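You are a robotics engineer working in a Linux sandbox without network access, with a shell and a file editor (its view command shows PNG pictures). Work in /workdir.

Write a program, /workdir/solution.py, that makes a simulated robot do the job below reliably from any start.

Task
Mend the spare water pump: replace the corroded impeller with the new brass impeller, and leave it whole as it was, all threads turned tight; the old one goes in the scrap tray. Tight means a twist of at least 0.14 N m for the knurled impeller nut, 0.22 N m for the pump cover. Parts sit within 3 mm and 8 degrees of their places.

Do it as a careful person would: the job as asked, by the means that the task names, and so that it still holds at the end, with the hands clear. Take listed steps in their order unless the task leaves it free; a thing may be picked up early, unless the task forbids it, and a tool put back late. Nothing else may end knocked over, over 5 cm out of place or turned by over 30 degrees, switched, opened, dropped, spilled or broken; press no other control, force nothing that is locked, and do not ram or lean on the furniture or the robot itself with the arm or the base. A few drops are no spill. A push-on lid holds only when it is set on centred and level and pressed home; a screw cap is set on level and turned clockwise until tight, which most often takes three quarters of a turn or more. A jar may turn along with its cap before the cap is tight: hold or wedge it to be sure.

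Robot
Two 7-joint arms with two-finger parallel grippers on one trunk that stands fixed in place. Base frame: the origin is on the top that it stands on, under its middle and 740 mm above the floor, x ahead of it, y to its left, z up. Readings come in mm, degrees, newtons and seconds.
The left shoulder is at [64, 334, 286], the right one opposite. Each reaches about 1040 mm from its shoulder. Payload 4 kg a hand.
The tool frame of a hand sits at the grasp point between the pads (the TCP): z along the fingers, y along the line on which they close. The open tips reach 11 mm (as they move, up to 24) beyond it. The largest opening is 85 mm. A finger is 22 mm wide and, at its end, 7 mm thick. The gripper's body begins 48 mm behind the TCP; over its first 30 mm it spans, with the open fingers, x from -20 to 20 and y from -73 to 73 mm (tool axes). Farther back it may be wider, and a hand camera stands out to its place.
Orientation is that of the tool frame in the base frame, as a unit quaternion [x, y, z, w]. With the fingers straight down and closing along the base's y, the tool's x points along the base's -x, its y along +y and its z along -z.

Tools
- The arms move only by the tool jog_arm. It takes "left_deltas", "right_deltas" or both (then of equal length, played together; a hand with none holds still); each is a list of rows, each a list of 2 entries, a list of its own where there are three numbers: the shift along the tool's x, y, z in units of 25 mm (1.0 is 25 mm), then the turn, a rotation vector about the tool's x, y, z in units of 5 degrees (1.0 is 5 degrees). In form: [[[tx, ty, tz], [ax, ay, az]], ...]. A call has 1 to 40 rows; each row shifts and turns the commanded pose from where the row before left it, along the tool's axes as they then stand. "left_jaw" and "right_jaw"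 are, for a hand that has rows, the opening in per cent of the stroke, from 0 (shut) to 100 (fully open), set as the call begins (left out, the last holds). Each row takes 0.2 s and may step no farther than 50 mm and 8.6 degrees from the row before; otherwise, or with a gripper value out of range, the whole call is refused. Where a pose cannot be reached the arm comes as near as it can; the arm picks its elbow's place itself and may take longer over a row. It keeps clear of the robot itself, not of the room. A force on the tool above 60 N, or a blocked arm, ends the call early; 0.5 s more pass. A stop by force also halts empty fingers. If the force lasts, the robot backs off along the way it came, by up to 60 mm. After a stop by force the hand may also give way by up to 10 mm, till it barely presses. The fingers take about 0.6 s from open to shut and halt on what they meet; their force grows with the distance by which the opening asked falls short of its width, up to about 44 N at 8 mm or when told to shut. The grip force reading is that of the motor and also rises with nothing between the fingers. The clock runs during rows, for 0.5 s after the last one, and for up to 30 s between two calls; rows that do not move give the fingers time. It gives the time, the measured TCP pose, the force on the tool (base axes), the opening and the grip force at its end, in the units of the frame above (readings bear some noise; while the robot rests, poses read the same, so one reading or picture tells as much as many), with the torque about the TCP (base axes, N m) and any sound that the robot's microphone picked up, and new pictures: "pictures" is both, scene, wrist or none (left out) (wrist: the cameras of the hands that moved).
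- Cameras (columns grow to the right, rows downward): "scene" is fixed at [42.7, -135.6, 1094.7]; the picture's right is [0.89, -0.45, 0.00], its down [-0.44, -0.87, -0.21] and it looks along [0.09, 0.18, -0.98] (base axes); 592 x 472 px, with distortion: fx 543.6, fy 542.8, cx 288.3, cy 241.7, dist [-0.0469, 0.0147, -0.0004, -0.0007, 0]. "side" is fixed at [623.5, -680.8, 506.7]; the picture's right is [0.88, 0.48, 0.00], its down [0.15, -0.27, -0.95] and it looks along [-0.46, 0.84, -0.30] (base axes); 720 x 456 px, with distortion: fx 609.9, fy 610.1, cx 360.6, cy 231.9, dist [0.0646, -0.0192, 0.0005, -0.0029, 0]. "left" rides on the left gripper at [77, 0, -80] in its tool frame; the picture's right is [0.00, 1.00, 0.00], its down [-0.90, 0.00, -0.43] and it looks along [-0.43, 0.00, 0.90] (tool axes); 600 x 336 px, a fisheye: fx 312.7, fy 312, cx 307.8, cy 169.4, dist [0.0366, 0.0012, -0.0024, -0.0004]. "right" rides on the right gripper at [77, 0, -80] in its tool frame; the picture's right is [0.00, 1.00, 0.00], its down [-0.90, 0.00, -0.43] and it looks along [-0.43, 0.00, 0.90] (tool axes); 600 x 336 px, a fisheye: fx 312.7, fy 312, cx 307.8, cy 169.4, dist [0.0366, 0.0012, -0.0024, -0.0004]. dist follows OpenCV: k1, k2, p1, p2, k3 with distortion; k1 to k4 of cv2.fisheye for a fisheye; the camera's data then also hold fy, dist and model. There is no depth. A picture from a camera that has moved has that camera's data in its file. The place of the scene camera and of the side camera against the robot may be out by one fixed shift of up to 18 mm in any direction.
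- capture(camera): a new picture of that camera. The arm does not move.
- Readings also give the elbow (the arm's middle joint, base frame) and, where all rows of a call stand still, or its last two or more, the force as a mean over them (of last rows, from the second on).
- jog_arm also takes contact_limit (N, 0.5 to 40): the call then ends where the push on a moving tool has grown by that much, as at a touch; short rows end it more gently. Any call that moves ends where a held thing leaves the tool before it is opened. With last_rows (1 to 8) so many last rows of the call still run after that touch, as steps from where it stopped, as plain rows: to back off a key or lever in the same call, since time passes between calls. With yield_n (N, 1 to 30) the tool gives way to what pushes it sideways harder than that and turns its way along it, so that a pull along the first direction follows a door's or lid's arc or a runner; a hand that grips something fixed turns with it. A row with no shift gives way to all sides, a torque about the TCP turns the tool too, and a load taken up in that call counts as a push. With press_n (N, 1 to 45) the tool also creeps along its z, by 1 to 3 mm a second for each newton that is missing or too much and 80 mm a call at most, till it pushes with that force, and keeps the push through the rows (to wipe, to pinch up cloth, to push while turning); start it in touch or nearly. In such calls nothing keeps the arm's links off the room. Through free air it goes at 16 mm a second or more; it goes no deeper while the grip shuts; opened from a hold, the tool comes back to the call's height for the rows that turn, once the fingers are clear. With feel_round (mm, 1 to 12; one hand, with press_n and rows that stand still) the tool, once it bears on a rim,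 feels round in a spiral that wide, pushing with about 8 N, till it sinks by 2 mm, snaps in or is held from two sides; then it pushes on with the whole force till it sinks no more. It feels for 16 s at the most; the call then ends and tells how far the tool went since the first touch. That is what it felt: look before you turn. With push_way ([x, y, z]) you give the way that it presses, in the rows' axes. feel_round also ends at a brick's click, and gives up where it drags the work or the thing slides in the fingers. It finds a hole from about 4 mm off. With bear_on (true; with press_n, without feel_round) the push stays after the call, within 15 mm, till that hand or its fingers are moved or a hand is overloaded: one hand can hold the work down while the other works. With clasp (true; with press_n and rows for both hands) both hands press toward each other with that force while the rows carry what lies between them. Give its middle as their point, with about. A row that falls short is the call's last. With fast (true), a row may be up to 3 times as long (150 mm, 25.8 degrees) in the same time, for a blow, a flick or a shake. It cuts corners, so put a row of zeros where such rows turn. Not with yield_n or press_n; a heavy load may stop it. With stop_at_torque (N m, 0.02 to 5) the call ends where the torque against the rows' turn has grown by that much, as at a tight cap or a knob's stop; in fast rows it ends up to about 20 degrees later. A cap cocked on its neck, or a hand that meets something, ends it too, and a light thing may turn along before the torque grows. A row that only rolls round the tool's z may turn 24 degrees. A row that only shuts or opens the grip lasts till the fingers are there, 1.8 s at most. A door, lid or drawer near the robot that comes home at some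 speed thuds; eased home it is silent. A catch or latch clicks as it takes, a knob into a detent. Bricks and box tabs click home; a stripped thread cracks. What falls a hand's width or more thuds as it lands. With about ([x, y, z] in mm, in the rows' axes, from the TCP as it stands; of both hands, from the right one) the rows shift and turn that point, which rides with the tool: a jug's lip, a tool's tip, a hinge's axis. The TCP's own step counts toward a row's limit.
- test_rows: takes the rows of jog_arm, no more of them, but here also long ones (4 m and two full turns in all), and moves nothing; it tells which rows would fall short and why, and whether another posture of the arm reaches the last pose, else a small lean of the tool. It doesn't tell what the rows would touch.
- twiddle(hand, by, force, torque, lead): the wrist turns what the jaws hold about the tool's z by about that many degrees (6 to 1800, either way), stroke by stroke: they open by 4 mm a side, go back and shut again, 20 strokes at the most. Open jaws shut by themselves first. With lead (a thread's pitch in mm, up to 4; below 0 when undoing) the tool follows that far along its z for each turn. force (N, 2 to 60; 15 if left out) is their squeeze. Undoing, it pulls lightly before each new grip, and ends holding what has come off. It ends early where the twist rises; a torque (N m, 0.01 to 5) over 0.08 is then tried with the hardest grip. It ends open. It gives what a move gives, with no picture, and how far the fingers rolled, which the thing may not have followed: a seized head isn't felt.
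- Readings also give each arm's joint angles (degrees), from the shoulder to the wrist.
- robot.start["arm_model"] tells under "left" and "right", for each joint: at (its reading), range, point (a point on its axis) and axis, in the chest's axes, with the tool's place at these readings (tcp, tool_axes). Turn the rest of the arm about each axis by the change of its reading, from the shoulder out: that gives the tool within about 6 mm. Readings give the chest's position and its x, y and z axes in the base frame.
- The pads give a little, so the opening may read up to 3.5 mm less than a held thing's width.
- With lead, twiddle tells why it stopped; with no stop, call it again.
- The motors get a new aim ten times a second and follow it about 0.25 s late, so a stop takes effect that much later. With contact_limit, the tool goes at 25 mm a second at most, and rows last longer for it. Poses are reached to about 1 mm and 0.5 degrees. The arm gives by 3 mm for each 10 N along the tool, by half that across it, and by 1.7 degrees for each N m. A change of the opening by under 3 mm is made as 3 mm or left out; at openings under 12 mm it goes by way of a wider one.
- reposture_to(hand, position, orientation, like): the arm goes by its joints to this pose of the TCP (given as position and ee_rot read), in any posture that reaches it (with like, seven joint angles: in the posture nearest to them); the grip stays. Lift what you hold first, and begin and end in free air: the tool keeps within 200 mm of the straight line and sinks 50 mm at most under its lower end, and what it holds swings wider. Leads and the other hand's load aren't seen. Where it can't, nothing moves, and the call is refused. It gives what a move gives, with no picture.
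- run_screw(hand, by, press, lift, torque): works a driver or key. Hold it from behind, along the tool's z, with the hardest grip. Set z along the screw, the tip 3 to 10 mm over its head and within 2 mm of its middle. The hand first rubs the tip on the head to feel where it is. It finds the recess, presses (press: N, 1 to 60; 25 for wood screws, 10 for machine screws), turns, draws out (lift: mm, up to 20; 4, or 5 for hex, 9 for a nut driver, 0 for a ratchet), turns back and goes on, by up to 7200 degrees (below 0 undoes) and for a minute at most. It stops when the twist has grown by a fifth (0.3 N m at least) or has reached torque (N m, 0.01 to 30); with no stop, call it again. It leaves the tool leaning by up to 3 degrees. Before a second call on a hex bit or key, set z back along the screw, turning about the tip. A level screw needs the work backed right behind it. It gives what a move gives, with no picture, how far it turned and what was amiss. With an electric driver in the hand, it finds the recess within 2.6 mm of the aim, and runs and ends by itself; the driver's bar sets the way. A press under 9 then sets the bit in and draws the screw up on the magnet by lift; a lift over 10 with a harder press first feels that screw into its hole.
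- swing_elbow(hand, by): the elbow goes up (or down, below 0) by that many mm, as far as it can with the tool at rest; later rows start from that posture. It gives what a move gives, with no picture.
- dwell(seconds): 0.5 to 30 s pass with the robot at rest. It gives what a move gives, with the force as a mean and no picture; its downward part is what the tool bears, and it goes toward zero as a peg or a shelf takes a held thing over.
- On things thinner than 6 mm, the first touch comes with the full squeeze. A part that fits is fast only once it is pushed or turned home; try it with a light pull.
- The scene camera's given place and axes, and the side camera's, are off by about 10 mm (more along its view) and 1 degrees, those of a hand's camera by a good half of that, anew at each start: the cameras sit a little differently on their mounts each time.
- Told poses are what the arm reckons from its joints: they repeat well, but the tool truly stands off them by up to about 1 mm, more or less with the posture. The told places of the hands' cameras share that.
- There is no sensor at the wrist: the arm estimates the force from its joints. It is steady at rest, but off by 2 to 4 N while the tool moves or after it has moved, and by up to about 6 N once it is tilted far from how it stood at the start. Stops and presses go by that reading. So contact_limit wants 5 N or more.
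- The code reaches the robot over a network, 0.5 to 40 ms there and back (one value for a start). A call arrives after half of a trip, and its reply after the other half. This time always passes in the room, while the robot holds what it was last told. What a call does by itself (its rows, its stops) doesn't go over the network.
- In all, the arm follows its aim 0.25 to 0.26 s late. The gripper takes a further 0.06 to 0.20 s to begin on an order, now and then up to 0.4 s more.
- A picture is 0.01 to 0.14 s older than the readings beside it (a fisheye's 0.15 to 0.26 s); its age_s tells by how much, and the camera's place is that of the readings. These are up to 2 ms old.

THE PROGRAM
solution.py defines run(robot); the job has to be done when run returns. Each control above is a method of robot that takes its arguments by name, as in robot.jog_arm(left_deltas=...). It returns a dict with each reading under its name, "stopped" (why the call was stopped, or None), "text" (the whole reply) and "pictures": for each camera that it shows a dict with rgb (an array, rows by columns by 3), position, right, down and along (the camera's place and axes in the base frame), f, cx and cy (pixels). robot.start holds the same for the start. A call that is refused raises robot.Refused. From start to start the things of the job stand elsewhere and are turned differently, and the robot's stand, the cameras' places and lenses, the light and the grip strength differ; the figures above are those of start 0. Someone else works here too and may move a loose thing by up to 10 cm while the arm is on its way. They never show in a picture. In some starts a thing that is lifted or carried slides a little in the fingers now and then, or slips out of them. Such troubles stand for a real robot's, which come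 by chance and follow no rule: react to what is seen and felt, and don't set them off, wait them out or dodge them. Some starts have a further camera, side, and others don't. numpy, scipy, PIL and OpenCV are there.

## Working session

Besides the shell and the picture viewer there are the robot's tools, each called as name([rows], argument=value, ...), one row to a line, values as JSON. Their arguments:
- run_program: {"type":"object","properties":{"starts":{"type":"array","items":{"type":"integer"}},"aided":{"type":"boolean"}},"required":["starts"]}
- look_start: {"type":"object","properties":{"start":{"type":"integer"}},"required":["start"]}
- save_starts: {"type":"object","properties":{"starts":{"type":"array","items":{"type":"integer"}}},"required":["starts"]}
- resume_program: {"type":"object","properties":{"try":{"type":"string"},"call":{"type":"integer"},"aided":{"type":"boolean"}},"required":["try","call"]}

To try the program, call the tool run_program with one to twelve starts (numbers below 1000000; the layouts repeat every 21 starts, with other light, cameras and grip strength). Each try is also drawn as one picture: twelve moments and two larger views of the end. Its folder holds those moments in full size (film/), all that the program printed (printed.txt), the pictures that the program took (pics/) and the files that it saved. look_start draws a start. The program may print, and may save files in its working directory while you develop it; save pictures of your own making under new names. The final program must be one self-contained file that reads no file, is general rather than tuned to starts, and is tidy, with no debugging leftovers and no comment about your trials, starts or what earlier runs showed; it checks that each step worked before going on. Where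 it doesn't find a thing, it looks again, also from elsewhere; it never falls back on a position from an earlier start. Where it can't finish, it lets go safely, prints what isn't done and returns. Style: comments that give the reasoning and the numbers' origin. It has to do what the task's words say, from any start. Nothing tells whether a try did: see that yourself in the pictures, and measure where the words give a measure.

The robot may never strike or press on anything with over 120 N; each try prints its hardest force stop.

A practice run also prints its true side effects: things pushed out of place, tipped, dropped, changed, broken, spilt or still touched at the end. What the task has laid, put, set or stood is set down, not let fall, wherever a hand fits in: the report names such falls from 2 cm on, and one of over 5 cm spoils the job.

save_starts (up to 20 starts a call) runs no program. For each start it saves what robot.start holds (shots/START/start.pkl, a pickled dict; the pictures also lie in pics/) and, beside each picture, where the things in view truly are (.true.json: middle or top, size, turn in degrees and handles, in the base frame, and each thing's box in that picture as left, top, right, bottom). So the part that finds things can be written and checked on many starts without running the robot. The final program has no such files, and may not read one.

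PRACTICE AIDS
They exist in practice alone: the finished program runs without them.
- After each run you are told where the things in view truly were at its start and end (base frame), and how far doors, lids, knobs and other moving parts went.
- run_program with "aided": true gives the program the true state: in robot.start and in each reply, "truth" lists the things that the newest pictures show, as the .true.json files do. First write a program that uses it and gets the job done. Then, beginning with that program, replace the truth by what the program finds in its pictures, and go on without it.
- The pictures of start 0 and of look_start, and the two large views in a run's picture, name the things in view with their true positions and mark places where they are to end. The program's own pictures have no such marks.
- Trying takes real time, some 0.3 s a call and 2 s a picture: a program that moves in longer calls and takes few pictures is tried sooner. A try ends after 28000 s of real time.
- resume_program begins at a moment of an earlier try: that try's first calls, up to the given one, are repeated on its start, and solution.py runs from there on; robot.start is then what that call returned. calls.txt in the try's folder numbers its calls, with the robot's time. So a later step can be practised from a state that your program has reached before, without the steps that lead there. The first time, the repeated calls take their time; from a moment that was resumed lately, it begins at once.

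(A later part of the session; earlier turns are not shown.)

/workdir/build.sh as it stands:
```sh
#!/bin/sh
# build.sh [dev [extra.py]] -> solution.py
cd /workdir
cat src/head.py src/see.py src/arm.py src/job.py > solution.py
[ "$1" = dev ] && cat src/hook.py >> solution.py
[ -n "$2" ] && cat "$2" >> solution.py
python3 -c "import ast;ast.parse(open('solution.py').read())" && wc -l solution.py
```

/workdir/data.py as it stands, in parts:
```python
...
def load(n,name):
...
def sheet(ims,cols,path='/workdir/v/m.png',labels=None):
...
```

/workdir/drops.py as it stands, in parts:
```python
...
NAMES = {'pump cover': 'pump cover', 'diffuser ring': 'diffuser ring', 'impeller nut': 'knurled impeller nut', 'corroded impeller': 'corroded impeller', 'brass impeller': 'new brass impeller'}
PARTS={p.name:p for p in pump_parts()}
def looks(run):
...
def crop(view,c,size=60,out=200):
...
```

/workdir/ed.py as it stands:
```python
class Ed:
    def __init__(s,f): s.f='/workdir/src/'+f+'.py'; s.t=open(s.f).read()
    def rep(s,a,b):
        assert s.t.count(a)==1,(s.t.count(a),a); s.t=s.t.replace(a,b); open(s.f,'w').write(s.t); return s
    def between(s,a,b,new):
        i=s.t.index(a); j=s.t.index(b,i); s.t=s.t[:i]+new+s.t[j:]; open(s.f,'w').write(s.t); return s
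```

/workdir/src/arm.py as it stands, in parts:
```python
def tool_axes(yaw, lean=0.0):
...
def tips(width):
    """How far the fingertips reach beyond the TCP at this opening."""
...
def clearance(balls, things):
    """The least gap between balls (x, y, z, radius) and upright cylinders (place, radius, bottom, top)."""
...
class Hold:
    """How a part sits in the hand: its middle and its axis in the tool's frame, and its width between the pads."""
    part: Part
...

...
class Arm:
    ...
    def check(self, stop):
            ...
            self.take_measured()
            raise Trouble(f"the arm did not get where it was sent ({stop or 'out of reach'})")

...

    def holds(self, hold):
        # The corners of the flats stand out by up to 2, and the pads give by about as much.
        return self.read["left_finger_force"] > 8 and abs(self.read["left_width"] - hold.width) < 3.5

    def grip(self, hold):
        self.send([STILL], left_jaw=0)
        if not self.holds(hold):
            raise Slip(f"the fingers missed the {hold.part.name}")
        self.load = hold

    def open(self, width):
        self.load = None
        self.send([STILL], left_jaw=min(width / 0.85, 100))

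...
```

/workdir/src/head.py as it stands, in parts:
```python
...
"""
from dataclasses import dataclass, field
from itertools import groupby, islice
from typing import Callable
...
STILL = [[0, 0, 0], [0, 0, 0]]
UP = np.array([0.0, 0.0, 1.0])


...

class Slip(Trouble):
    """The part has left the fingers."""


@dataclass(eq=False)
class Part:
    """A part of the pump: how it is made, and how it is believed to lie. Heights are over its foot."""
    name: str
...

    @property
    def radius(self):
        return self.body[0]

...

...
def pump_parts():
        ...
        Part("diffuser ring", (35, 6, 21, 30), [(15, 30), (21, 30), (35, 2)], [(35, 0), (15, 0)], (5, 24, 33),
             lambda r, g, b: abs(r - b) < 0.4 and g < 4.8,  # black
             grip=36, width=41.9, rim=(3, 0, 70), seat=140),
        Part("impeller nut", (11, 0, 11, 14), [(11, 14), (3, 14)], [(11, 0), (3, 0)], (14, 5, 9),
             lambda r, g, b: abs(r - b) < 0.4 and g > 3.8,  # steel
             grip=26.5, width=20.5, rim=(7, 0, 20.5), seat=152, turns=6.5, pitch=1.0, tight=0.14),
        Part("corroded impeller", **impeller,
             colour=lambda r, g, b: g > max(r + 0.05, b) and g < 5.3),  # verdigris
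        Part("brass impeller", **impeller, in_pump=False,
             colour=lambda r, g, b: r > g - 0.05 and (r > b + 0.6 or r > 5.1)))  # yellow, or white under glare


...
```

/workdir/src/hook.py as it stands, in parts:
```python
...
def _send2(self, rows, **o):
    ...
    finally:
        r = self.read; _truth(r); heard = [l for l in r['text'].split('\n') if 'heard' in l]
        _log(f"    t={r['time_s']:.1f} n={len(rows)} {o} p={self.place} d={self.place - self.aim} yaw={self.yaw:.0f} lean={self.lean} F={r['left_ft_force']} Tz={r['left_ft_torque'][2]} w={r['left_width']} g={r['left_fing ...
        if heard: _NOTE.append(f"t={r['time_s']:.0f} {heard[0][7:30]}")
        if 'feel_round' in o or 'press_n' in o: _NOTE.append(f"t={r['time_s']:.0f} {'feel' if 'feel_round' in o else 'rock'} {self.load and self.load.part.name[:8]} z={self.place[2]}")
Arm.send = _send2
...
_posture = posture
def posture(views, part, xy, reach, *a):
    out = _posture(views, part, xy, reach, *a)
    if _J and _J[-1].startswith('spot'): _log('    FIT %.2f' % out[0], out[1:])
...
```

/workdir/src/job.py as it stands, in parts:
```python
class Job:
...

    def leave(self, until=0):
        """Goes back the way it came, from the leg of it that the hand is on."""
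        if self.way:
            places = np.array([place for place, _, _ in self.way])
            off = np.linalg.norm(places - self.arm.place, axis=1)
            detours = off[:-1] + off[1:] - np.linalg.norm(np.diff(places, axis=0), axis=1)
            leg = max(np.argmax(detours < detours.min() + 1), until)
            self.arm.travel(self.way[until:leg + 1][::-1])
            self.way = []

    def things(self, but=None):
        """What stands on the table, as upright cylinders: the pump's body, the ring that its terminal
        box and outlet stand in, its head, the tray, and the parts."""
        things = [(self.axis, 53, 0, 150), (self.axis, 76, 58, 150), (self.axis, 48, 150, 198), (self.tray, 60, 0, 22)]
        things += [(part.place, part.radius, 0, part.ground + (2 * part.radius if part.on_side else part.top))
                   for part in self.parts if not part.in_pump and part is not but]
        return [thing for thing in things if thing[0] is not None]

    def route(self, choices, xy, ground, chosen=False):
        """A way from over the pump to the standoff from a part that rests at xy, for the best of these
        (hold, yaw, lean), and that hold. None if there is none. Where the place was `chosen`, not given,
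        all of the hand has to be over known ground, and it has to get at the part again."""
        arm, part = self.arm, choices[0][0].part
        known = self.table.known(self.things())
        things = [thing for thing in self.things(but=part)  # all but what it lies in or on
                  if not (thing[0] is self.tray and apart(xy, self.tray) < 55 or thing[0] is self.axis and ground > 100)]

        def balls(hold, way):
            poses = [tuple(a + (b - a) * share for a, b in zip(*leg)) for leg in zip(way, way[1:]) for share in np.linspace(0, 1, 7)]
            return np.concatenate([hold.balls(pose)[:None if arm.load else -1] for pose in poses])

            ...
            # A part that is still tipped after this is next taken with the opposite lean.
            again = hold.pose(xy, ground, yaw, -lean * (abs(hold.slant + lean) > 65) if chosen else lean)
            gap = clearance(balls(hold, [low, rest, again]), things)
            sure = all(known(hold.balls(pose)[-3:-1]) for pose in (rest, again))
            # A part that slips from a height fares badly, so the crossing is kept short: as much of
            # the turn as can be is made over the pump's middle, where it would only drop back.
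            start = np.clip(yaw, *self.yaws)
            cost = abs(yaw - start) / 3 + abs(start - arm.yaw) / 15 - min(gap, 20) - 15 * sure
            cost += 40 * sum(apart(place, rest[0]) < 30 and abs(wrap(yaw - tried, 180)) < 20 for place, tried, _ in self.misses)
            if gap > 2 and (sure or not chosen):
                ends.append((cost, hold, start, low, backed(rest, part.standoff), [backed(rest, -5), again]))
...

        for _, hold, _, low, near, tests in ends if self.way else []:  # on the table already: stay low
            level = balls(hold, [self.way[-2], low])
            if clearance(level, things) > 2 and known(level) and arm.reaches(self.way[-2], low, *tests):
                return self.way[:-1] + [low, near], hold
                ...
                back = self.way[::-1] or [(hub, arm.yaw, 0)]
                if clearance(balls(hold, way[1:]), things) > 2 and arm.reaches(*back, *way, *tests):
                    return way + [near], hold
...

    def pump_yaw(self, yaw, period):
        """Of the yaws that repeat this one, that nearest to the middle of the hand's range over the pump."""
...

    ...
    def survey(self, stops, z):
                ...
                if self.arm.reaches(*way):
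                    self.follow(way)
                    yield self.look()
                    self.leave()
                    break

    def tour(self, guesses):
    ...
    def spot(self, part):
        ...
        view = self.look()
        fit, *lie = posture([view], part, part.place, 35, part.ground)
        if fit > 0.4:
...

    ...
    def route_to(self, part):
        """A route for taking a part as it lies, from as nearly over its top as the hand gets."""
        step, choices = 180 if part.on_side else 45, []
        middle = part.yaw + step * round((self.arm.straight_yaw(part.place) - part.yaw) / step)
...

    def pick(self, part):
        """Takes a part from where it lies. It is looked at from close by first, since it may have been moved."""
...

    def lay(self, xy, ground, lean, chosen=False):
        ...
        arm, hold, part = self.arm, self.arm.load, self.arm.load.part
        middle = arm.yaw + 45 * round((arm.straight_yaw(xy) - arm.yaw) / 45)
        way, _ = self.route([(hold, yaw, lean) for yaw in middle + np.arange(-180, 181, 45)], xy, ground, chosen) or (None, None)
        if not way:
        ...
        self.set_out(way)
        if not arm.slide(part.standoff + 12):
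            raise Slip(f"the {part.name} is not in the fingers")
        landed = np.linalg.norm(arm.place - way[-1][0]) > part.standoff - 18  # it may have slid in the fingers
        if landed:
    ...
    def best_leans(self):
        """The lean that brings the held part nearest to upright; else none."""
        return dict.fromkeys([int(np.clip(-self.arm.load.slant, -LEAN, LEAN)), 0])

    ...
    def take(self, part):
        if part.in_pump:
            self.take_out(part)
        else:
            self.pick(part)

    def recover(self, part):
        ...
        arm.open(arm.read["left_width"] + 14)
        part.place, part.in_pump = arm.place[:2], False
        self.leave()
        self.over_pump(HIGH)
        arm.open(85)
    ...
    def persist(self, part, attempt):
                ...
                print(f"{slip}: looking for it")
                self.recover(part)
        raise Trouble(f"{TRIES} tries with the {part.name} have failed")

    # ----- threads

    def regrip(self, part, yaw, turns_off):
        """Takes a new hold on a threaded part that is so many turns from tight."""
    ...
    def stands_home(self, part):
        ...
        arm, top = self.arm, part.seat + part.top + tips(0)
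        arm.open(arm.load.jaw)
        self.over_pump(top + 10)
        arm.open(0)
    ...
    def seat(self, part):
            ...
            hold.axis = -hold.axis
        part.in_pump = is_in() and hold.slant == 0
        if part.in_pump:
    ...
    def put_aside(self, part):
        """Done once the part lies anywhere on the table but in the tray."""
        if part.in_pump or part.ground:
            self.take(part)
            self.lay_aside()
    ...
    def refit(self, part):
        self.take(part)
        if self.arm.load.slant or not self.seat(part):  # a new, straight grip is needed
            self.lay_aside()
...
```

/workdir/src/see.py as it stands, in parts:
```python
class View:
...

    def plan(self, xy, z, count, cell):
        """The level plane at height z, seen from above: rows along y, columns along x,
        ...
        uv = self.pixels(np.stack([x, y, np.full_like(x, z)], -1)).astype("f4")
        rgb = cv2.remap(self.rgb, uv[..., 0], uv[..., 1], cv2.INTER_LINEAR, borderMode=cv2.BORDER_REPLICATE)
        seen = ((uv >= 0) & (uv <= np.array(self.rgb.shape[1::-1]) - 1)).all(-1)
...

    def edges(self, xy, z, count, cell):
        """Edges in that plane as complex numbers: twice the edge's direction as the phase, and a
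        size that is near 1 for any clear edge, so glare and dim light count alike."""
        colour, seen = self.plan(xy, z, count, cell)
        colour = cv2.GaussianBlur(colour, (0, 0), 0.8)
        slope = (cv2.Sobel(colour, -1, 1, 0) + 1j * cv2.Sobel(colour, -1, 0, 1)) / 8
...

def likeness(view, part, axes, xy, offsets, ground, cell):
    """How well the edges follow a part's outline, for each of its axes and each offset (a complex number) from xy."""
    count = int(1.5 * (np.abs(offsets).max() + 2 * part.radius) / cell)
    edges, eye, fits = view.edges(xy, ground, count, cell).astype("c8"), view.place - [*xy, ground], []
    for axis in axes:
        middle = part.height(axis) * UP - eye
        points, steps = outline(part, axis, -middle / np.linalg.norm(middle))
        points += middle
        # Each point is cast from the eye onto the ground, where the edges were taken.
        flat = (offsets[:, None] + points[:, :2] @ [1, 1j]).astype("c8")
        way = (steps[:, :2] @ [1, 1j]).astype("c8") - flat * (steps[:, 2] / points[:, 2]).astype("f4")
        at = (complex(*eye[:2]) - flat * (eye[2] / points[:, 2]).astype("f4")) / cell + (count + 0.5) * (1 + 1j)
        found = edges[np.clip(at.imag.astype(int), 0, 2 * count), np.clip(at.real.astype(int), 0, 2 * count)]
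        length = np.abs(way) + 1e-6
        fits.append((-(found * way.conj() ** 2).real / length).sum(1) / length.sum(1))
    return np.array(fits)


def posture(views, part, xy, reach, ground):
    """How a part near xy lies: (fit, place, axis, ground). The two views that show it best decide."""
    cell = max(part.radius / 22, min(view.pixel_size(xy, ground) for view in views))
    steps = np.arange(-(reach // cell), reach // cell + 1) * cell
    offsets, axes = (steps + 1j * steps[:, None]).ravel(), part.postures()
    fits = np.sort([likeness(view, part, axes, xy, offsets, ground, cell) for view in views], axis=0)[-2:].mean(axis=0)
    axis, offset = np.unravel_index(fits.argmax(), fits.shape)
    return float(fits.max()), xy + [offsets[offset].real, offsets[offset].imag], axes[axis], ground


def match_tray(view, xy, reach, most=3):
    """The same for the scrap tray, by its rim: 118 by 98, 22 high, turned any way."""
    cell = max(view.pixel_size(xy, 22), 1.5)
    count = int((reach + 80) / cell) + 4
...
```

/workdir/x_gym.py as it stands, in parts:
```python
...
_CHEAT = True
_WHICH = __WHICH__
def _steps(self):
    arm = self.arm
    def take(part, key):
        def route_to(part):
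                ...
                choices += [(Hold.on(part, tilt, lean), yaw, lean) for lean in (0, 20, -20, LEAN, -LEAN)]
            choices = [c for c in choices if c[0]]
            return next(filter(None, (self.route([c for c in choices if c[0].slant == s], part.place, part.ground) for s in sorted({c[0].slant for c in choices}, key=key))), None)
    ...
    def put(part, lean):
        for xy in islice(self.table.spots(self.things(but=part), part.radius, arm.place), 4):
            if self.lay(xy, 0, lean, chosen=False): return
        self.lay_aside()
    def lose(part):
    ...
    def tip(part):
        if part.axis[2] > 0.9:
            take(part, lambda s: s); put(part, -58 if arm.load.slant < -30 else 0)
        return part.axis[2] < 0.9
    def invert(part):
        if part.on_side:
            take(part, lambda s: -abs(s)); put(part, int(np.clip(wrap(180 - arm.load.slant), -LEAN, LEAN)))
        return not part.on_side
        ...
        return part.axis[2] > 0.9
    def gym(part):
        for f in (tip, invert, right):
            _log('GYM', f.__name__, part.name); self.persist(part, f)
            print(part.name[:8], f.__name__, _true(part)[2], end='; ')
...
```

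```bash
cd /workdir && python3 - <<'E'
from ed import Ed
h=Ed('head')
h.rep('''class Slip(Trouble):
    """The part has left the fingers."""
''','''class Slip(Trouble):
    """The part has left the fingers."""


class Blocked(Trouble):
    """The arm did not get where it was sent."""
''')
h.rep("lambda r, g, b: abs(r - b) < 0.4 and g < 4.8,","lambda r, g, b: (abs(r - b) < 0.4) & (g < 4.8),")
h.rep("lambda r, g, b: abs(r - b) < 0.4 and g > 3.8,","lambda r, g, b: (abs(r - b) < 0.4) & (g > 3.8),")
h.rep("g > max(r + 0.05, b) and g < 5.3)","(g > r + 0.05) & (g > b) & (g < 5.3))")
h.rep("r > g - 0.05 and (r > b + 0.6 or r > 5.1)))","(r > g - 0.05) & ((r > b + 0.6) | (r > 5.1))))")
h.rep("UP = np.array([0.0, 0.0, 1.0])\n","LEVEL, UP = np.eye(3)[:2], np.eye(3)[2]\n")

s=Ed('see')
s.between('    def plan(self','        rgb = cv2.remap','''    def plan(self, xy, z, count, cell, ways=LEVEL):
        """A plane through that point, with columns and rows along these two ways: `count` cells to each
        side of it. Gives the log of the colours, and what is in view."""
        steps = np.arange(-count, count + 1) * cell
        uv = self.pixels(np.dstack(np.meshgrid(steps, steps)) @ ways + [*xy, z]).astype("f4")
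''')
s.rep("def edges(self, xy, z, count, cell):","def edges(self, xy, z, count, cell, ways=LEVEL):")
s.rep("colour, seen = self.plan(xy, z, count, cell)\n","colour, seen = self.plan(xy, z, count, cell, ways)\n")
s.between('def likeness(','def match_tray(','''def likeness(view, part, axes, xy, offsets, ground, cell):
    """How well the edges follow a part's outline, for each of its axes and each offset from xy.
    They are compared in the plane that faces the camera there."""
    sight = np.r_[xy, ground + part.top / 2] - view.place
    distance = np.linalg.norm(sight)
    sight, across = sight / distance, np.cross(sight, view.axes[:, 1])
    across /= np.linalg.norm(across)
    ways, count = np.array([across, np.cross(sight, across)]), int(1.6 * (np.abs(offsets).max() + part.radius) / cell)
    edges, onto, fits = view.edges(xy, ground + part.top / 2, count, cell, ways).astype("c8"), [1, 1j] @ ways, []
    for axis in axes:
        points, steps = outline(part, axis, -sight)
        points[:, 2] += part.height(axis) - part.top / 2
        depth = 1 + np.add.outer(offsets @ sight[:2], points @ sight, dtype="f4") / distance
        at = np.add.outer(offsets @ onto[:2], points @ onto, dtype="c8") / (depth * cell) + (count + 0.5) * (1 + 1j)
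        found = edges[np.clip(at.imag.astype(int), 0, 2 * count), np.clip(at.real.astype(int), 0, 2 * count)]
        way = steps @ onto - (points @ onto) * (steps @ sight) / distance + 1e-6
        fits.append(-(found @ (way.conj() ** 2 / np.abs(way))).real / np.abs(way).sum())
    return np.array(fits)


def posture(views, part, xy, reach, ground):
    """How a part near xy lies: (fit, place, axis, ground). The two views that show it best decide."""
    cell = max(part.radius / 22, min(view.pixel_size(xy, ground) for view in views))
    steps = np.arange(-(reach // cell), reach // cell + 1) * cell
    offsets, axes = np.dstack(np.meshgrid(steps, steps)).reshape(-1, 2), part.postures()
    fits = np.sort([likeness(view, part, axes, xy, offsets, ground, cell) for view in views], axis=0)[-2:].mean(axis=0)
    axis, offset = np.unravel_index(fits.argmax(), fits.shape)
    return float(fits.max()), xy + offsets[offset], axes[axis], ground


''')

a=Ed('arm')
a.between('''    """How a part sits in the hand''','''    @property
    def jaw(''','''    """How a part sits in the hand: its middle and axis in the tool's frame, and its width between the pads."""
    part: Part
    middle: np.ndarray
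    axis: np.ndarray
    width: float

    @classmethod
    def on(cls, part, axis=UP, yaw=0, lean=0):
        """The hold that a hand at this yaw and lean has on a part whose axis points that way, if any."""
        def corner(angle):  # the pads bear 7 from their ends and are 22 wide, so a corner dips this far below that
            return np.abs(bearing(angle)) @ [7, 11]

        axes = tool_axes(yaw, lean)
        hold, (height, aside, width) = cls(part, None, axis @ axes, None), part.rim
        if hold.askew:  # the jaws span all of it, and it turns between them as it will
            height, width = part.top / 2, 2 * part.radius
        elif abs(hold.slant) < (97 if aside else 45):  # by the hub; beyond 97 the fingers would cut through the disc
            height, aside, width = part.grip - tips(part.width) + corner(hold.slant), 0, part.width
        if width > 75 or aside and abs(hold.slant) < 140:  # the cover is too wide to span: a finger has to go into its skirt
            return None
        pinch = (height - part.top / 2) * axis
        pinch[2] = max(pinch[2], 2.5 + corner(lean) - part.height(axis))
        hold.middle, hold.width = [0, aside, tips(width) - 7] - pinch @ axes, width
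        return hold

    @property
    def askew(self):
        return abs(self.axis[1]) > 0.3

    @property
    def straight(self):
        return self.axis[2] < -0.99

''')
a.rep('''            raise Trouble(f"the arm did not get where''','''            raise Blocked(f"the arm did not get where''')
a.between('''    def holds(self''','''    def open(self''','''    def holds(self, hold):
        # The pads give by some 2, and a part is up to a tenth wider at its corners than at its flats.
        play = hold.width - 8 if hold.askew else max(3.5, hold.width / 10)
        return self.read["left_finger_force"] > 8 and abs(self.read["left_width"] - hold.width) < play

    def grip(self, hold):
        self.send([STILL], left_jaw=0)
        if not self.holds(hold):
            raise Slip(f"the fingers missed the {hold.part.name}")
        self.load = hold

''')

j=Ed('job')
j.between('    def leave(self','    def things(','''    def leave(self, until=0):
        """Goes back the way it came, from the leg of it that the hand is on."""
        if self.way:
            places = np.array([place for place, _, _ in self.way])
            off = np.linalg.norm(places - self.arm.place, axis=1)
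            detours = off[:-1] + off[1:] - np.linalg.norm(np.diff(places, axis=0), axis=1)
            leg = max(np.argmax(detours < detours.min() + 1), until)
            self.arm.travel(self.way[until:leg + 1][::-1])
            self.way = []

    def get_back(self):
        """Returns to the pump after the arm was blocked. It picks its own posture, and may have come by
        one in which the way back is shut; then the hand steps aside and goes up from there."""
        arm = self.arm
        try:
            return self.leave()
        except Blocked:
            hub, (x, y, z) = self.way[0], arm.aim
        things, hold = self.things(), arm.load or Hold.on(self.diffuser)
        for turn, step, angle in product((0, 45, -45, 90, -90), (0, 50, 100), range(0, 360, 45)):
            aside = np.r_[[x, y] + step * bearing(angle), max(z, LOW)], arm.yaw + turn, 0
            way = [(np.r_[x, y, max(z, LOW)], arm.yaw, 0), aside, (np.r_[aside[0][:2], max(hub[0][2], HIGH)], *aside[1:]), hub]
            if clearance(hold.balls(aside), things) > 0 and arm.reaches(*way):
                arm.travel(way)
                self.way = []
                return
        raise Trouble("the arm finds no way back to the pump")

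''')
j.rep('''            sure = all(known(hold.balls(pose)[-3:-1]) for pose in (rest, again))
''','''            wrists, cameras = np.stack([hold.balls(rest), hold.balls(again)], axis=1)[-3:-1]
''')
j.rep("- min(gap, 20) - 15 * sure\n","- min(gap, 20) - 15 * (known(wrists) + known(cameras))\n")
j.rep("if gap > 2 and (sure or not chosen):","if gap > 2 and (known(cameras) or not chosen):")
j.rep("all of the hand has to be over known ground, and it has to get at the part again.","the camera too has to be over known ground, and the hand has to get at the part again.")
j.rep('''            level = balls(hold, [self.way[-2], low])
            if clearance(level, things) > 2 and known(level) and arm.reaches(self.way[-2], low, *tests):''','''            way = [self.way[-2], low]
            if (clearance(balls(hold, way), things) > 2 and known(np.linspace(way[0][0], low[0], 7)[1:])
                    and arm.reaches(*way, *tests, *way[::-1])):''')
j.rep("arm.reaches(*back, *way, *tests):","arm.reaches(*back, *way, *tests, *way[::-1]):")
j.rep('''                    self.follow(way)
                    yield self.look()
                    self.leave()
                    break
''','''                    with suppress(Blocked):
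                        self.follow(way)
                        yield self.look()
                    self.get_back()
                    break
''')
j.between('''        step, choices = 180 if part.on_side''','''    def pick(''','''        def awkwardness(choice):
            hold, _, lean = choice
            return 180 + abs(lean) + 1 if hold.askew else abs(hold.slant)

        choices = [(Hold.on(part, part.axis, yaw, lean), yaw, lean)
                   for yaw in self.yaws_at(part.place, part.yaw) for lean in (0, 20, -20, LEAN, -LEAN)]
        choices = sorted((choice for choice in choices if choice[0]), key=awkwardness)
        routes = (self.route(list(alike), part.place, part.ground) for _, alike in groupby(choices, awkwardness))
        return next(filter(None, routes), None)

''')
j.rep('''    def pump_yaw(self''','''    def yaws_at(self, xy, yaw):
        """The yaws within the wrist's range over xy that are some multiple of 45 from this one."""
        return yaw + 45 * (round((self.arm.straight_yaw(xy) - yaw) / 45) + np.arange(-4, 5))

    def pump_yaw(self''')
j.rep('''        middle = arm.yaw + 45 * round((arm.straight_yaw(xy) - arm.yaw) / 45)
        way, _ = self.route([(hold, yaw, lean) for yaw in middle + np.arange(-180, 181, 45)], xy, ground, chosen) or (None, None)''','''        way, _ = self.route([(hold, yaw, lean) for yaw in self.yaws_at(xy, arm.yaw)], xy, ground, chosen) or (None, None)''')
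j.rep('''        if not arm.slide(part.standoff + 12):
            raise Slip(f"the {part.name} is not in the fingers")
''','''        arm.slide(part.standoff + 12)
''')
j.rep('''        return dict.fromkeys([int(np.clip(-self.arm.load.slant, -LEAN, LEAN)), 0])''','''        hold = self.arm.load
        return [0] if hold.straight or hold.askew else [int(np.clip(-hold.slant, -LEAN, LEAN)), 0]''')
j.rep("-lean * (abs(hold.slant + lean) > 65) if chosen","-lean * (abs(hold.slant + lean) > 65) if chosen")
j.rep('''        if part.in_pump:
            self.take_out(part)
        else:
            self.pick(part)
''','''        if not self.arm.load:
            (self.take_out if part.in_pump else self.pick)(part)
''')
j.rep('''        part.place, part.in_pump = arm.place[:2], False
        self.leave()
''','''        part.place, part.in_pump = arm.place[:2], False
        self.get_back()
''')
j.rep('''                self.recover(part)
''','''                self.recover(part)
            except Blocked as block:
                print(f"{block}: trying another way")
                self.misses += self.way[-1:]
                self.get_back()
''')
j.rep("part.in_pump = is_in() and hold.slant == 0","part.in_pump = is_in() and hold.straight")
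j.rep("if self.arm.load.slant or not self.seat(part):","if not (self.arm.load.straight and self.seat(part)):")
j.rep("if part.in_pump or part.ground:\n","if part.in_pump or part.ground or self.arm.load:\n")
j.rep('''            arm.open(arm.load.jaw)
        self.leave()''','''            arm.open(arm.load.jaw)
        self.get_back()''')
h.rep('from itertools import groupby, islice','from itertools import groupby, islice, product')
h.rep('from dataclasses import','from contextlib import suppress\nfrom dataclasses import')
k=Ed('hook')
k.rep('''        if heard: _NOTE''','''        for l in r['text'].split('\\n'):
            if 'out of reach' in l: _log('    REACH', l[:300])
        if heard: _NOTE''')
E
cat > t8.py <<'E'
# posture fit on all close looks (spot) with truth
import sys; sys.path.insert(0,'/workdir')
from drops import *
import time
def cls(part,tilt): return 0 if tilt<40 else 1 if tilt<150 else 0 if 'nut' in part.name else 2
def table(views, part, xy, reach, ground):
    cell = max(part.radius / 22, min(view.pixel_size(xy, ground) for view in views))
    steps = np.arange(-(reach // cell), reach // cell + 1) * cell
    offsets, axes = np.dstack(np.meshgrid(steps, steps)).reshape(-1, 2), part.postures()
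    F = np.sort([likeness(view, part, axes, xy, offsets, ground, cell) for view in views], axis=0)[-2:].mean(axis=0)
    a,o=np.unravel_index(F.argmax(),F.shape); m=F.max(1)
    return [m[0] if 'nut' not in part.name else m[:2].max(),m[2:].max(),m[1] if 'nut' not in part.name else 0],xy+offsets[o],a
if __name__=='__main__':
  res={}
  for d in sorted(glob.glob('/workdir/runs/'+sys.argv[1])):
    run=d.split('/')[-1]
    for f,view,pose,t,st in looks(run):
        if not st or pose[0][2]>150 or st[-1].split(':')[0] not in('spot','pick','lay'): continue
        part=PARTS[st[-1].split(':')[1]]; x=t.get(NAMES[part.name])
        if not x or apart(x['centre'],pose[0])>90: continue
        g=4 if 'scrap' in st[0] and abs(x['centre'][2]-16)<1 and x['tilt']<5 else 0
        t0=time.time(); m,pl,a=table([view],part,np.array(x['centre'][:2])+.4,35,g); c=cls(part,x['tilt'])
        margin=m[c]-max(m[k] for k in range(3) if k!=c)
        res.setdefault((part.name[:9],c,int(pose[2]!=0)),[]).append((m[c],margin,apart(pl,x['centre']),time.time()-t0))
        if margin<0.05 or apart(pl,x['centre'])>5: print(run,f[-7:-4],part.name,'tilt',x['tilt'],'lean',pose[2],np.round(m,2),'err %.1f'%apart(pl,x['centre']))
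  for k,v in sorted(res.items()):
    v=np.array(v); print(k,len(v),'fit min/med',v[:,0].min().round(2),np.median(v[:,0]).round(2),'margin',v[:,1].min().round(2),np.median(v[:,1]).round(2),'err max',v[:,2].max().round(1),'t',v[:,3].mean().round(2))
E
./build.sh dev; python3 t8.py '03[023]_*'
```

```text
1348 solution.py
030_start18 k22 brass impeller tilt 0 lean 20 [0.42 0.44 0.2 ] err 36.7
030_start6 k30 pump cover tilt 0 lean 0 [0.43 0.46 0.3 ] err 36.1
032_start11 k22 impeller nut tilt 0 lean 0 [0.65 0.61 0.  ] err 4.0
('brass imp', 0, 0) 28 fit min/med 0.65 0.79 margin 0.19 0.3 err max 3.2 t 0.13
('brass imp', 0, 1) 11 fit min/med 0.42 0.71 margin -0.02 0.19 err max 36.7 t 0.12
('brass imp', 1, 1) 3 fit min/med 0.85 0.86 margin 0.38 0.39 err max 2.8 t 0.12
('corroded ', 0, 0) 23 fit min/med 0.73 0.83 margin 0.13 0.22 err max 3.5 t 0.13
('corroded ', 2, 1) 4 fit min/med 0.73 0.74 margin 0.22 0.25 err max 2.2 t 0.12
('diffuser ', 0, 0) 42 fit min/med 0.72 0.81 margin 0.17 0.31 err max 2.8 t 0.08
('impeller ', 0, 0) 46 fit min/med 0.65 0.92 margin 0.04 0.35 err max 4.0 t 0.64
('impeller ', 0, 1) 6 fit min/med 0.84 0.86 margin 0.26 0.29 err max 4.0 t 0.71
('pump cove', 0, 0) 45 fit min/med 0.43 0.8 margin -0.03 0.33 err max 36.1 t 0.04
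('pump cove', 0, 1) 10 fit min/med 0.6 0.62 margin 0.25 0.28 err max 4.3 t 0.05
('pump cove', 1, 0) 5 fit min/med 0.63 0.66 margin 0.31 0.32 err max 1.8 t 0.04
```

```bash
cd /workdir && cat > ov.py <<'E'
import sys; sys.path.insert(0,'/workdir')
from drops import *
def overlay(view,part,xy,axis,ground,out=260,size=None):
    mid=np.r_[xy,ground+part.height(axis)]; sight=view.place-mid; sight/=np.linalg.norm(sight)
    pts,_=outline(part,axis,sight); uv=view.pixels(pts+mid); size=size or part.radius*1.3+15
    u,v=view.pixels(mid); s=size/view.pixel_size(xy,mid[2]); im=crop(view,mid,size,out).copy()
    for p in (uv-[u,v])*out/2/s+out/2: cv2.circle(im,tuple(int(round(c)) for c in p),1,(255,0,0),-1)
    return im
def look(run,n):
    f=glob.glob(f'/workdir/runs/{run}/look*{n:02d}.pkl')[0]
    p,m,pose,t,st,*state=pickle.load(open(f,'rb')); return View(p,m,*[x['shift'] for x in state]),{x['name']:x for x in t or []},st,pose
if __name__=='__main__':
    ims=[];lab=[]
    for a in sys.argv[1:]:
        run,n,name=a.split(':'); v,t,st,pose=look(run,int(n)); part=[p for p in PARTS.values() if name in p.name][0]; x=t[NAMES[part.name]]
        fit,xy,axis,g=posture([v],part,np.array(x['centre'][:2]),6,0); ims.append(overlay(v,part,xy,axis,g)); lab.append(f"{run[4:]}/{n} {fit:.2f} t{x['tilt']}")
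    sheet(ims,6,labels=lab)
E
python3 ov.py 030_start18:22:brass 030_start6:30:cover 032_start11:22:nut 033_start1:56:cover 033_start1:18:brass 033_start2:19:brass
```

```text
(no output)
```

View /workdir/v/m.png

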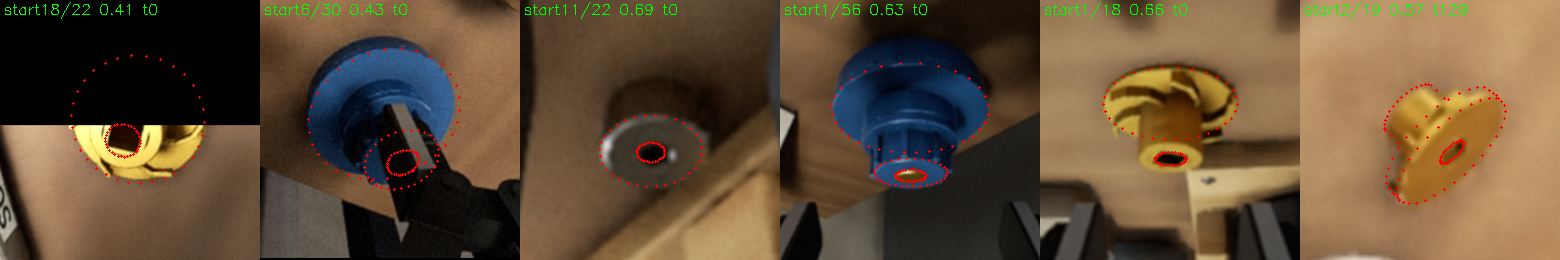

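```bash
cd /workdir && python3 - <<'E'
from ed import Ed
s=Ed('see')
s.rep('''def posture(views, part, xy, reach, ground):
    """How a part near xy lies: (fit, place, axis, ground). The two views that show it best decide."""''','''def posture(views, part, xy, reach, ground, trust=0.0):
    """How a part near xy lies: (fit, place, axis, ground). The two views that show it best decide.
    Up to `trust` is taken off for each of place and axis, as they differ from what is believed."""''')
s.rep('''    axis, offset = np.unravel_index''','''    fits -= trust * np.add.outer(np.array(axes) @ part.axis < 0.9, apart(offsets, (0, 0)) / reach)
    axis, offset = np.unravel_index''')
j=Ed('job')
j.rep("posture([view], part, part.place, 35, part.ground)","posture([view], part, part.place, 35, part.ground, trust=0.06)")
k=Ed('hook')
k.rep("def posture(views, part, xy, reach, *a):\n    out = _posture(views, part, xy, reach, *a)","def posture(views, part, xy, reach, *a, **k):\n    out = _posture(views, part, xy, reach, *a, **k)")
t=open('x_gym.py').read()
i=t.index("            step, choices = 180"); e=t.index("            choices = [c for c")
t=t[:i]+"            choices = [(Hold.on(part, part.axis, yaw, lean), yaw, lean) for yaw in self.yaws_at(part.place, part.yaw) for lean in (0, 20, -20, LEAN, -LEAN)]\n"+t[e:]
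t=t.replace("choices = [c for c in choices if c[0]]","choices = [c for c in choices if c[0] and not c[0].askew]")
t=t.replace('''        for xy in islice(self.table.spots(self.things(but=part), part.radius, arm.place), 4):
            if self.lay(xy, 0, lean, chosen=False): return
''','''        for xy in islice(self.table.spots(self.things(but=part), part.radius, arm.place), 20):
            if self.lay(xy, 0, lean, chosen=True): return
''').replace("-58 if","-45 if").replace("_log('GYM', f.__name__, part.name); self.persist(part, f)","_log('GYM', f.__name__, part.name); self.persist(part, f if f is right else lambda p: f(p) or len(self.misses) > 2 or tries.append(1) or len(tries) > 2); tries.clear()").replace("    def gym(part):\n","    def gym(part):\n        tries = []\n")
t=t.replace("            take(part, lambda s: s); put","            arm.load or take(part, lambda s: s); put").replace("            take(part, lambda s: -abs(s)); put","            arm.load or take(part, lambda s: -abs(s)); put")
t=t.replace("_WHICH = __WHICH__\n","").replace("    arm = self.arm\n    def take","    arm = self.arm; _WHICH = __WHICH__\n    def take")
open('x_gym.py','w').write(t)
E
sed "s/__WHICH__/[['bra','pum','dif'],['imp','cor']][int(abs(sum(self.robot.start['left_joint angles']))*10)%2]/" x_gym.py > /tmp/x.py; ./build.sh dev /tmp/x.py; python3 - <<'E'
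import pickle
for n in range(20):
    s=pickle.load(open(f'/workdir/shots/{n}/start.pkl','rb')); print(n,int(abs(sum(s['left_joint angles']))*10)%2,end=' | ')
E
```

```text
1396 solution.py
0 1 | 1 0 | 2 0 | 3 0 | 4 0 | 5 0 | 6 0 | 7 1 | 8 0 | 9 0 | 10 1 | 11 1 | 12 0 | 13 1 | 14 1 | 15 0 | 16 0 | 17 1 | 18 1 | 19 0 | 
```

run_program(starts=[5,4,7,18], aided=true)

```text
start 5: the program ran to its end; ended at 595 s after 699 calls; force stops 0; side effects: none; picture: runs/034_start5/film.png
truly, at the start (base frame, mm): new brass impeller middle [287.0, -67.0, 12.0], turned 85.0 degrees; pump cover middle [150.0, -130.0, 169.0], turned 90.0 degrees; scrap tray top [130.0, 60.0, 4.0], turned 0.0 degrees; fridge right door middle [263.0, -811.0, 537.0], turned to 0.0 degrees (shut 0.0, open 110.0)
truly, at the end (base frame, mm): new brass impeller middle [279.0, -82.0, 12.0], turned 150.0 degrees; diffuser ring middle [218.0, -291.0, 15.0], turned -142.0 degrees; knurled impeller nut middle [150.0, -130.0, 159.0], turned 90.0 degrees; pump cover middle [-10.0, -154.0, 29.0], turned 178.0 degrees; corroded impeller middle [150.0, -130.0, 140.0], turned 90.0 degrees; scrap tray top [130.0, 60.0, 4.0], turned 0.0 degrees; scrap tray middle [130.0, 60.0, 11.0], turned 90.0 degrees; leaflet middle [-213.0, -16.0, 133.0], turned 84.0 degrees; yoke middle [145.0, 236.0, 19.0], turned 90.0 degrees
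truly, parts that move: fridge right door turns from 0 (shut) to 110 (open) degrees: 0 at the start, 0 to 0 on the way, 0 at the end
brass im tip 129; the arm did not get where it was sent (out of reach): trying another way
the arm did not get where it was sent (out of reach): trying another way
brass im invert 0; brass im right 0; pump cov tip 0; pump cov invert 0; pump cov right 0; the arm did not get where it was sent (out of reach): trying another way
diffuser tip 0; diffuser invert 0; diffuser right 0; The pump is mended.
t=594 | {'reach': 380, 'look': 52} | t=473 FALSE spot:diffuser ri

start 4: the program ran to its end; ended at 253 s after 406 calls; force stops 0; side effects: none; picture: runs/034_start4/film.png
truly, at the start (base frame, mm): new brass impeller middle [205.0, -289.0, 12.0], turned -4.0 degrees; pump cover middle [20.0, -200.0, 169.0], turned 0.0 degrees; scrap tray top [210.0, -180.0, 4.0], turned -90.0 degrees; leaflet middle [294.0, 67.0, 133.0], turned 18.0 degrees; feed auger middle [465.0, -324.0, 24.0], turned 0.0 degrees; yoke middle [386.0, -195.0, 19.0], turned 0.0 degrees
truly, at the end (base frame, mm): new brass impeller middle [404.0, -12.0, 16.0], turned -71.0 degrees; pump cover middle [20.0, -200.0, 169.0], turned 0.0 degrees; scrap tray top [210.0, -180.0, 4.0], turned -90.0 degrees; scrap tray middle [210.0, -180.0, 11.0], turned 0.0 degrees; leaflet middle [294.0, 68.0, 133.0], turned 18.0 degrees; yoke middle [386.0, -195.0, 19.0], turned 0.0 degrees
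the arm did not get where it was sent (out of reach): trying another way
brass im tip 99; brass im invert 99; the arm did not get where it was sent (out of reach): trying another way
the arm did not get where it was sent (out of reach): trying another way
the arm did not get where it was sent (out of reach): trying another way
the arm did not get where it was sent (out of reach): trying another way
the arm did not get where it was sent (out of reach): trying another way
Stopped: the arm did not get where it was sent (out of reach). Not done: gym.
t=253 | {'reach': 254, 'look': 26} | t=162 WRONG spot:brass imp | t=184 WRONG find_part:bras | t=202 WRONG find_part:bras | t=226 WRONG spot:brass imp | t=233 WRONG spot:brass imp | t=250 thud

start 7: the program ran to its end; ended at 715 s after 532 calls; force stops 0; side effects: none; picture: runs/034_start7/film.png
truly, at the start (base frame, mm): new brass impeller middle [238.0, 94.0, 12.0], turned 66.0 degrees; pump cover middle [150.0, -130.0, 169.0], turned 90.0 degrees; scrap tray top [130.0, 60.0, 4.0], turned 0.0 degrees
truly, at the end (base frame, mm): new brass impeller middle [238.0, 94.0, 12.0], turned 66.0 degrees; diffuser ring middle [271.0, -231.0, 15.0], turned 90.0 degrees; knurled impeller nut middle [302.0, 160.0, 7.0], turned -37.0 degrees; pump cover middle [1.0, -210.0, 29.0], turned 90.0 degrees; corroded impeller middle [271.0, 9.0, 12.0], turned 141.0 degrees; scrap tray top [130.0, 60.0, 4.0], turned 0.0 degrees; scrap tray middle [130.0, 60.0, 11.0], turned 90.0 degrees; leaflet middle [-177.0, 48.0, 133.0], turned 94.0 degrees; yoke middle [145.0, 236.0, 19.0], turned 90.0 degrees
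impeller tip 90; impeller invert 164; impeller right 0; corroded tip 0; corroded invert 0; corroded right 0; The pump is mended.
t=715 | {'reach': 163, 'look': 52}

start 18: the program ran to its end; ended at 661 s after 825 calls; force stops 0; side effects: none; picture: runs/034_start18/film.png
truly, at the start (base frame, mm): new brass impeller middle [157.0, -326.0, 12.0], turned -17.0 degrees; pump cover middle [20.0, -200.0, 169.0], turned 0.0 degrees; scrap tray top [210.0, -180.0, 4.0], turned -90.0 degrees; leaflet middle [332.0, 48.0, 133.0], turned -16.0 degrees
truly, at the end (base frame, mm): new brass impeller middle [157.0, -326.0, 12.0], turned -17.0 degrees; diffuser ring middle [110.0, -70.0, 15.0], turned -45.0 degrees; knurled impeller nut middle [-69.0, -89.0, 7.0], turned -83.0 degrees; pump cover middle [-140.0, -149.0, 29.0], turned -45.0 degrees; corroded impeller middle [-158.0, -268.0, 12.0], turned 2.0 degrees; scrap tray top [210.0, -180.0, 4.0], turned -90.0 degrees; scrap tray middle [210.0, -180.0, 11.0], turned 0.0 degrees; leaflet middle [332.0, 48.0, 133.0], turned -16.0 degrees; yoke middle [386.0, -195.0, 19.0], turned 0.0 degrees
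impeller tip 0; impeller invert 0; impeller right 0; corroded tip 0; corroded invert 0; corroded right 0; The pump is mended.
t=661 | {'reach': 395, 'look': 43}
```

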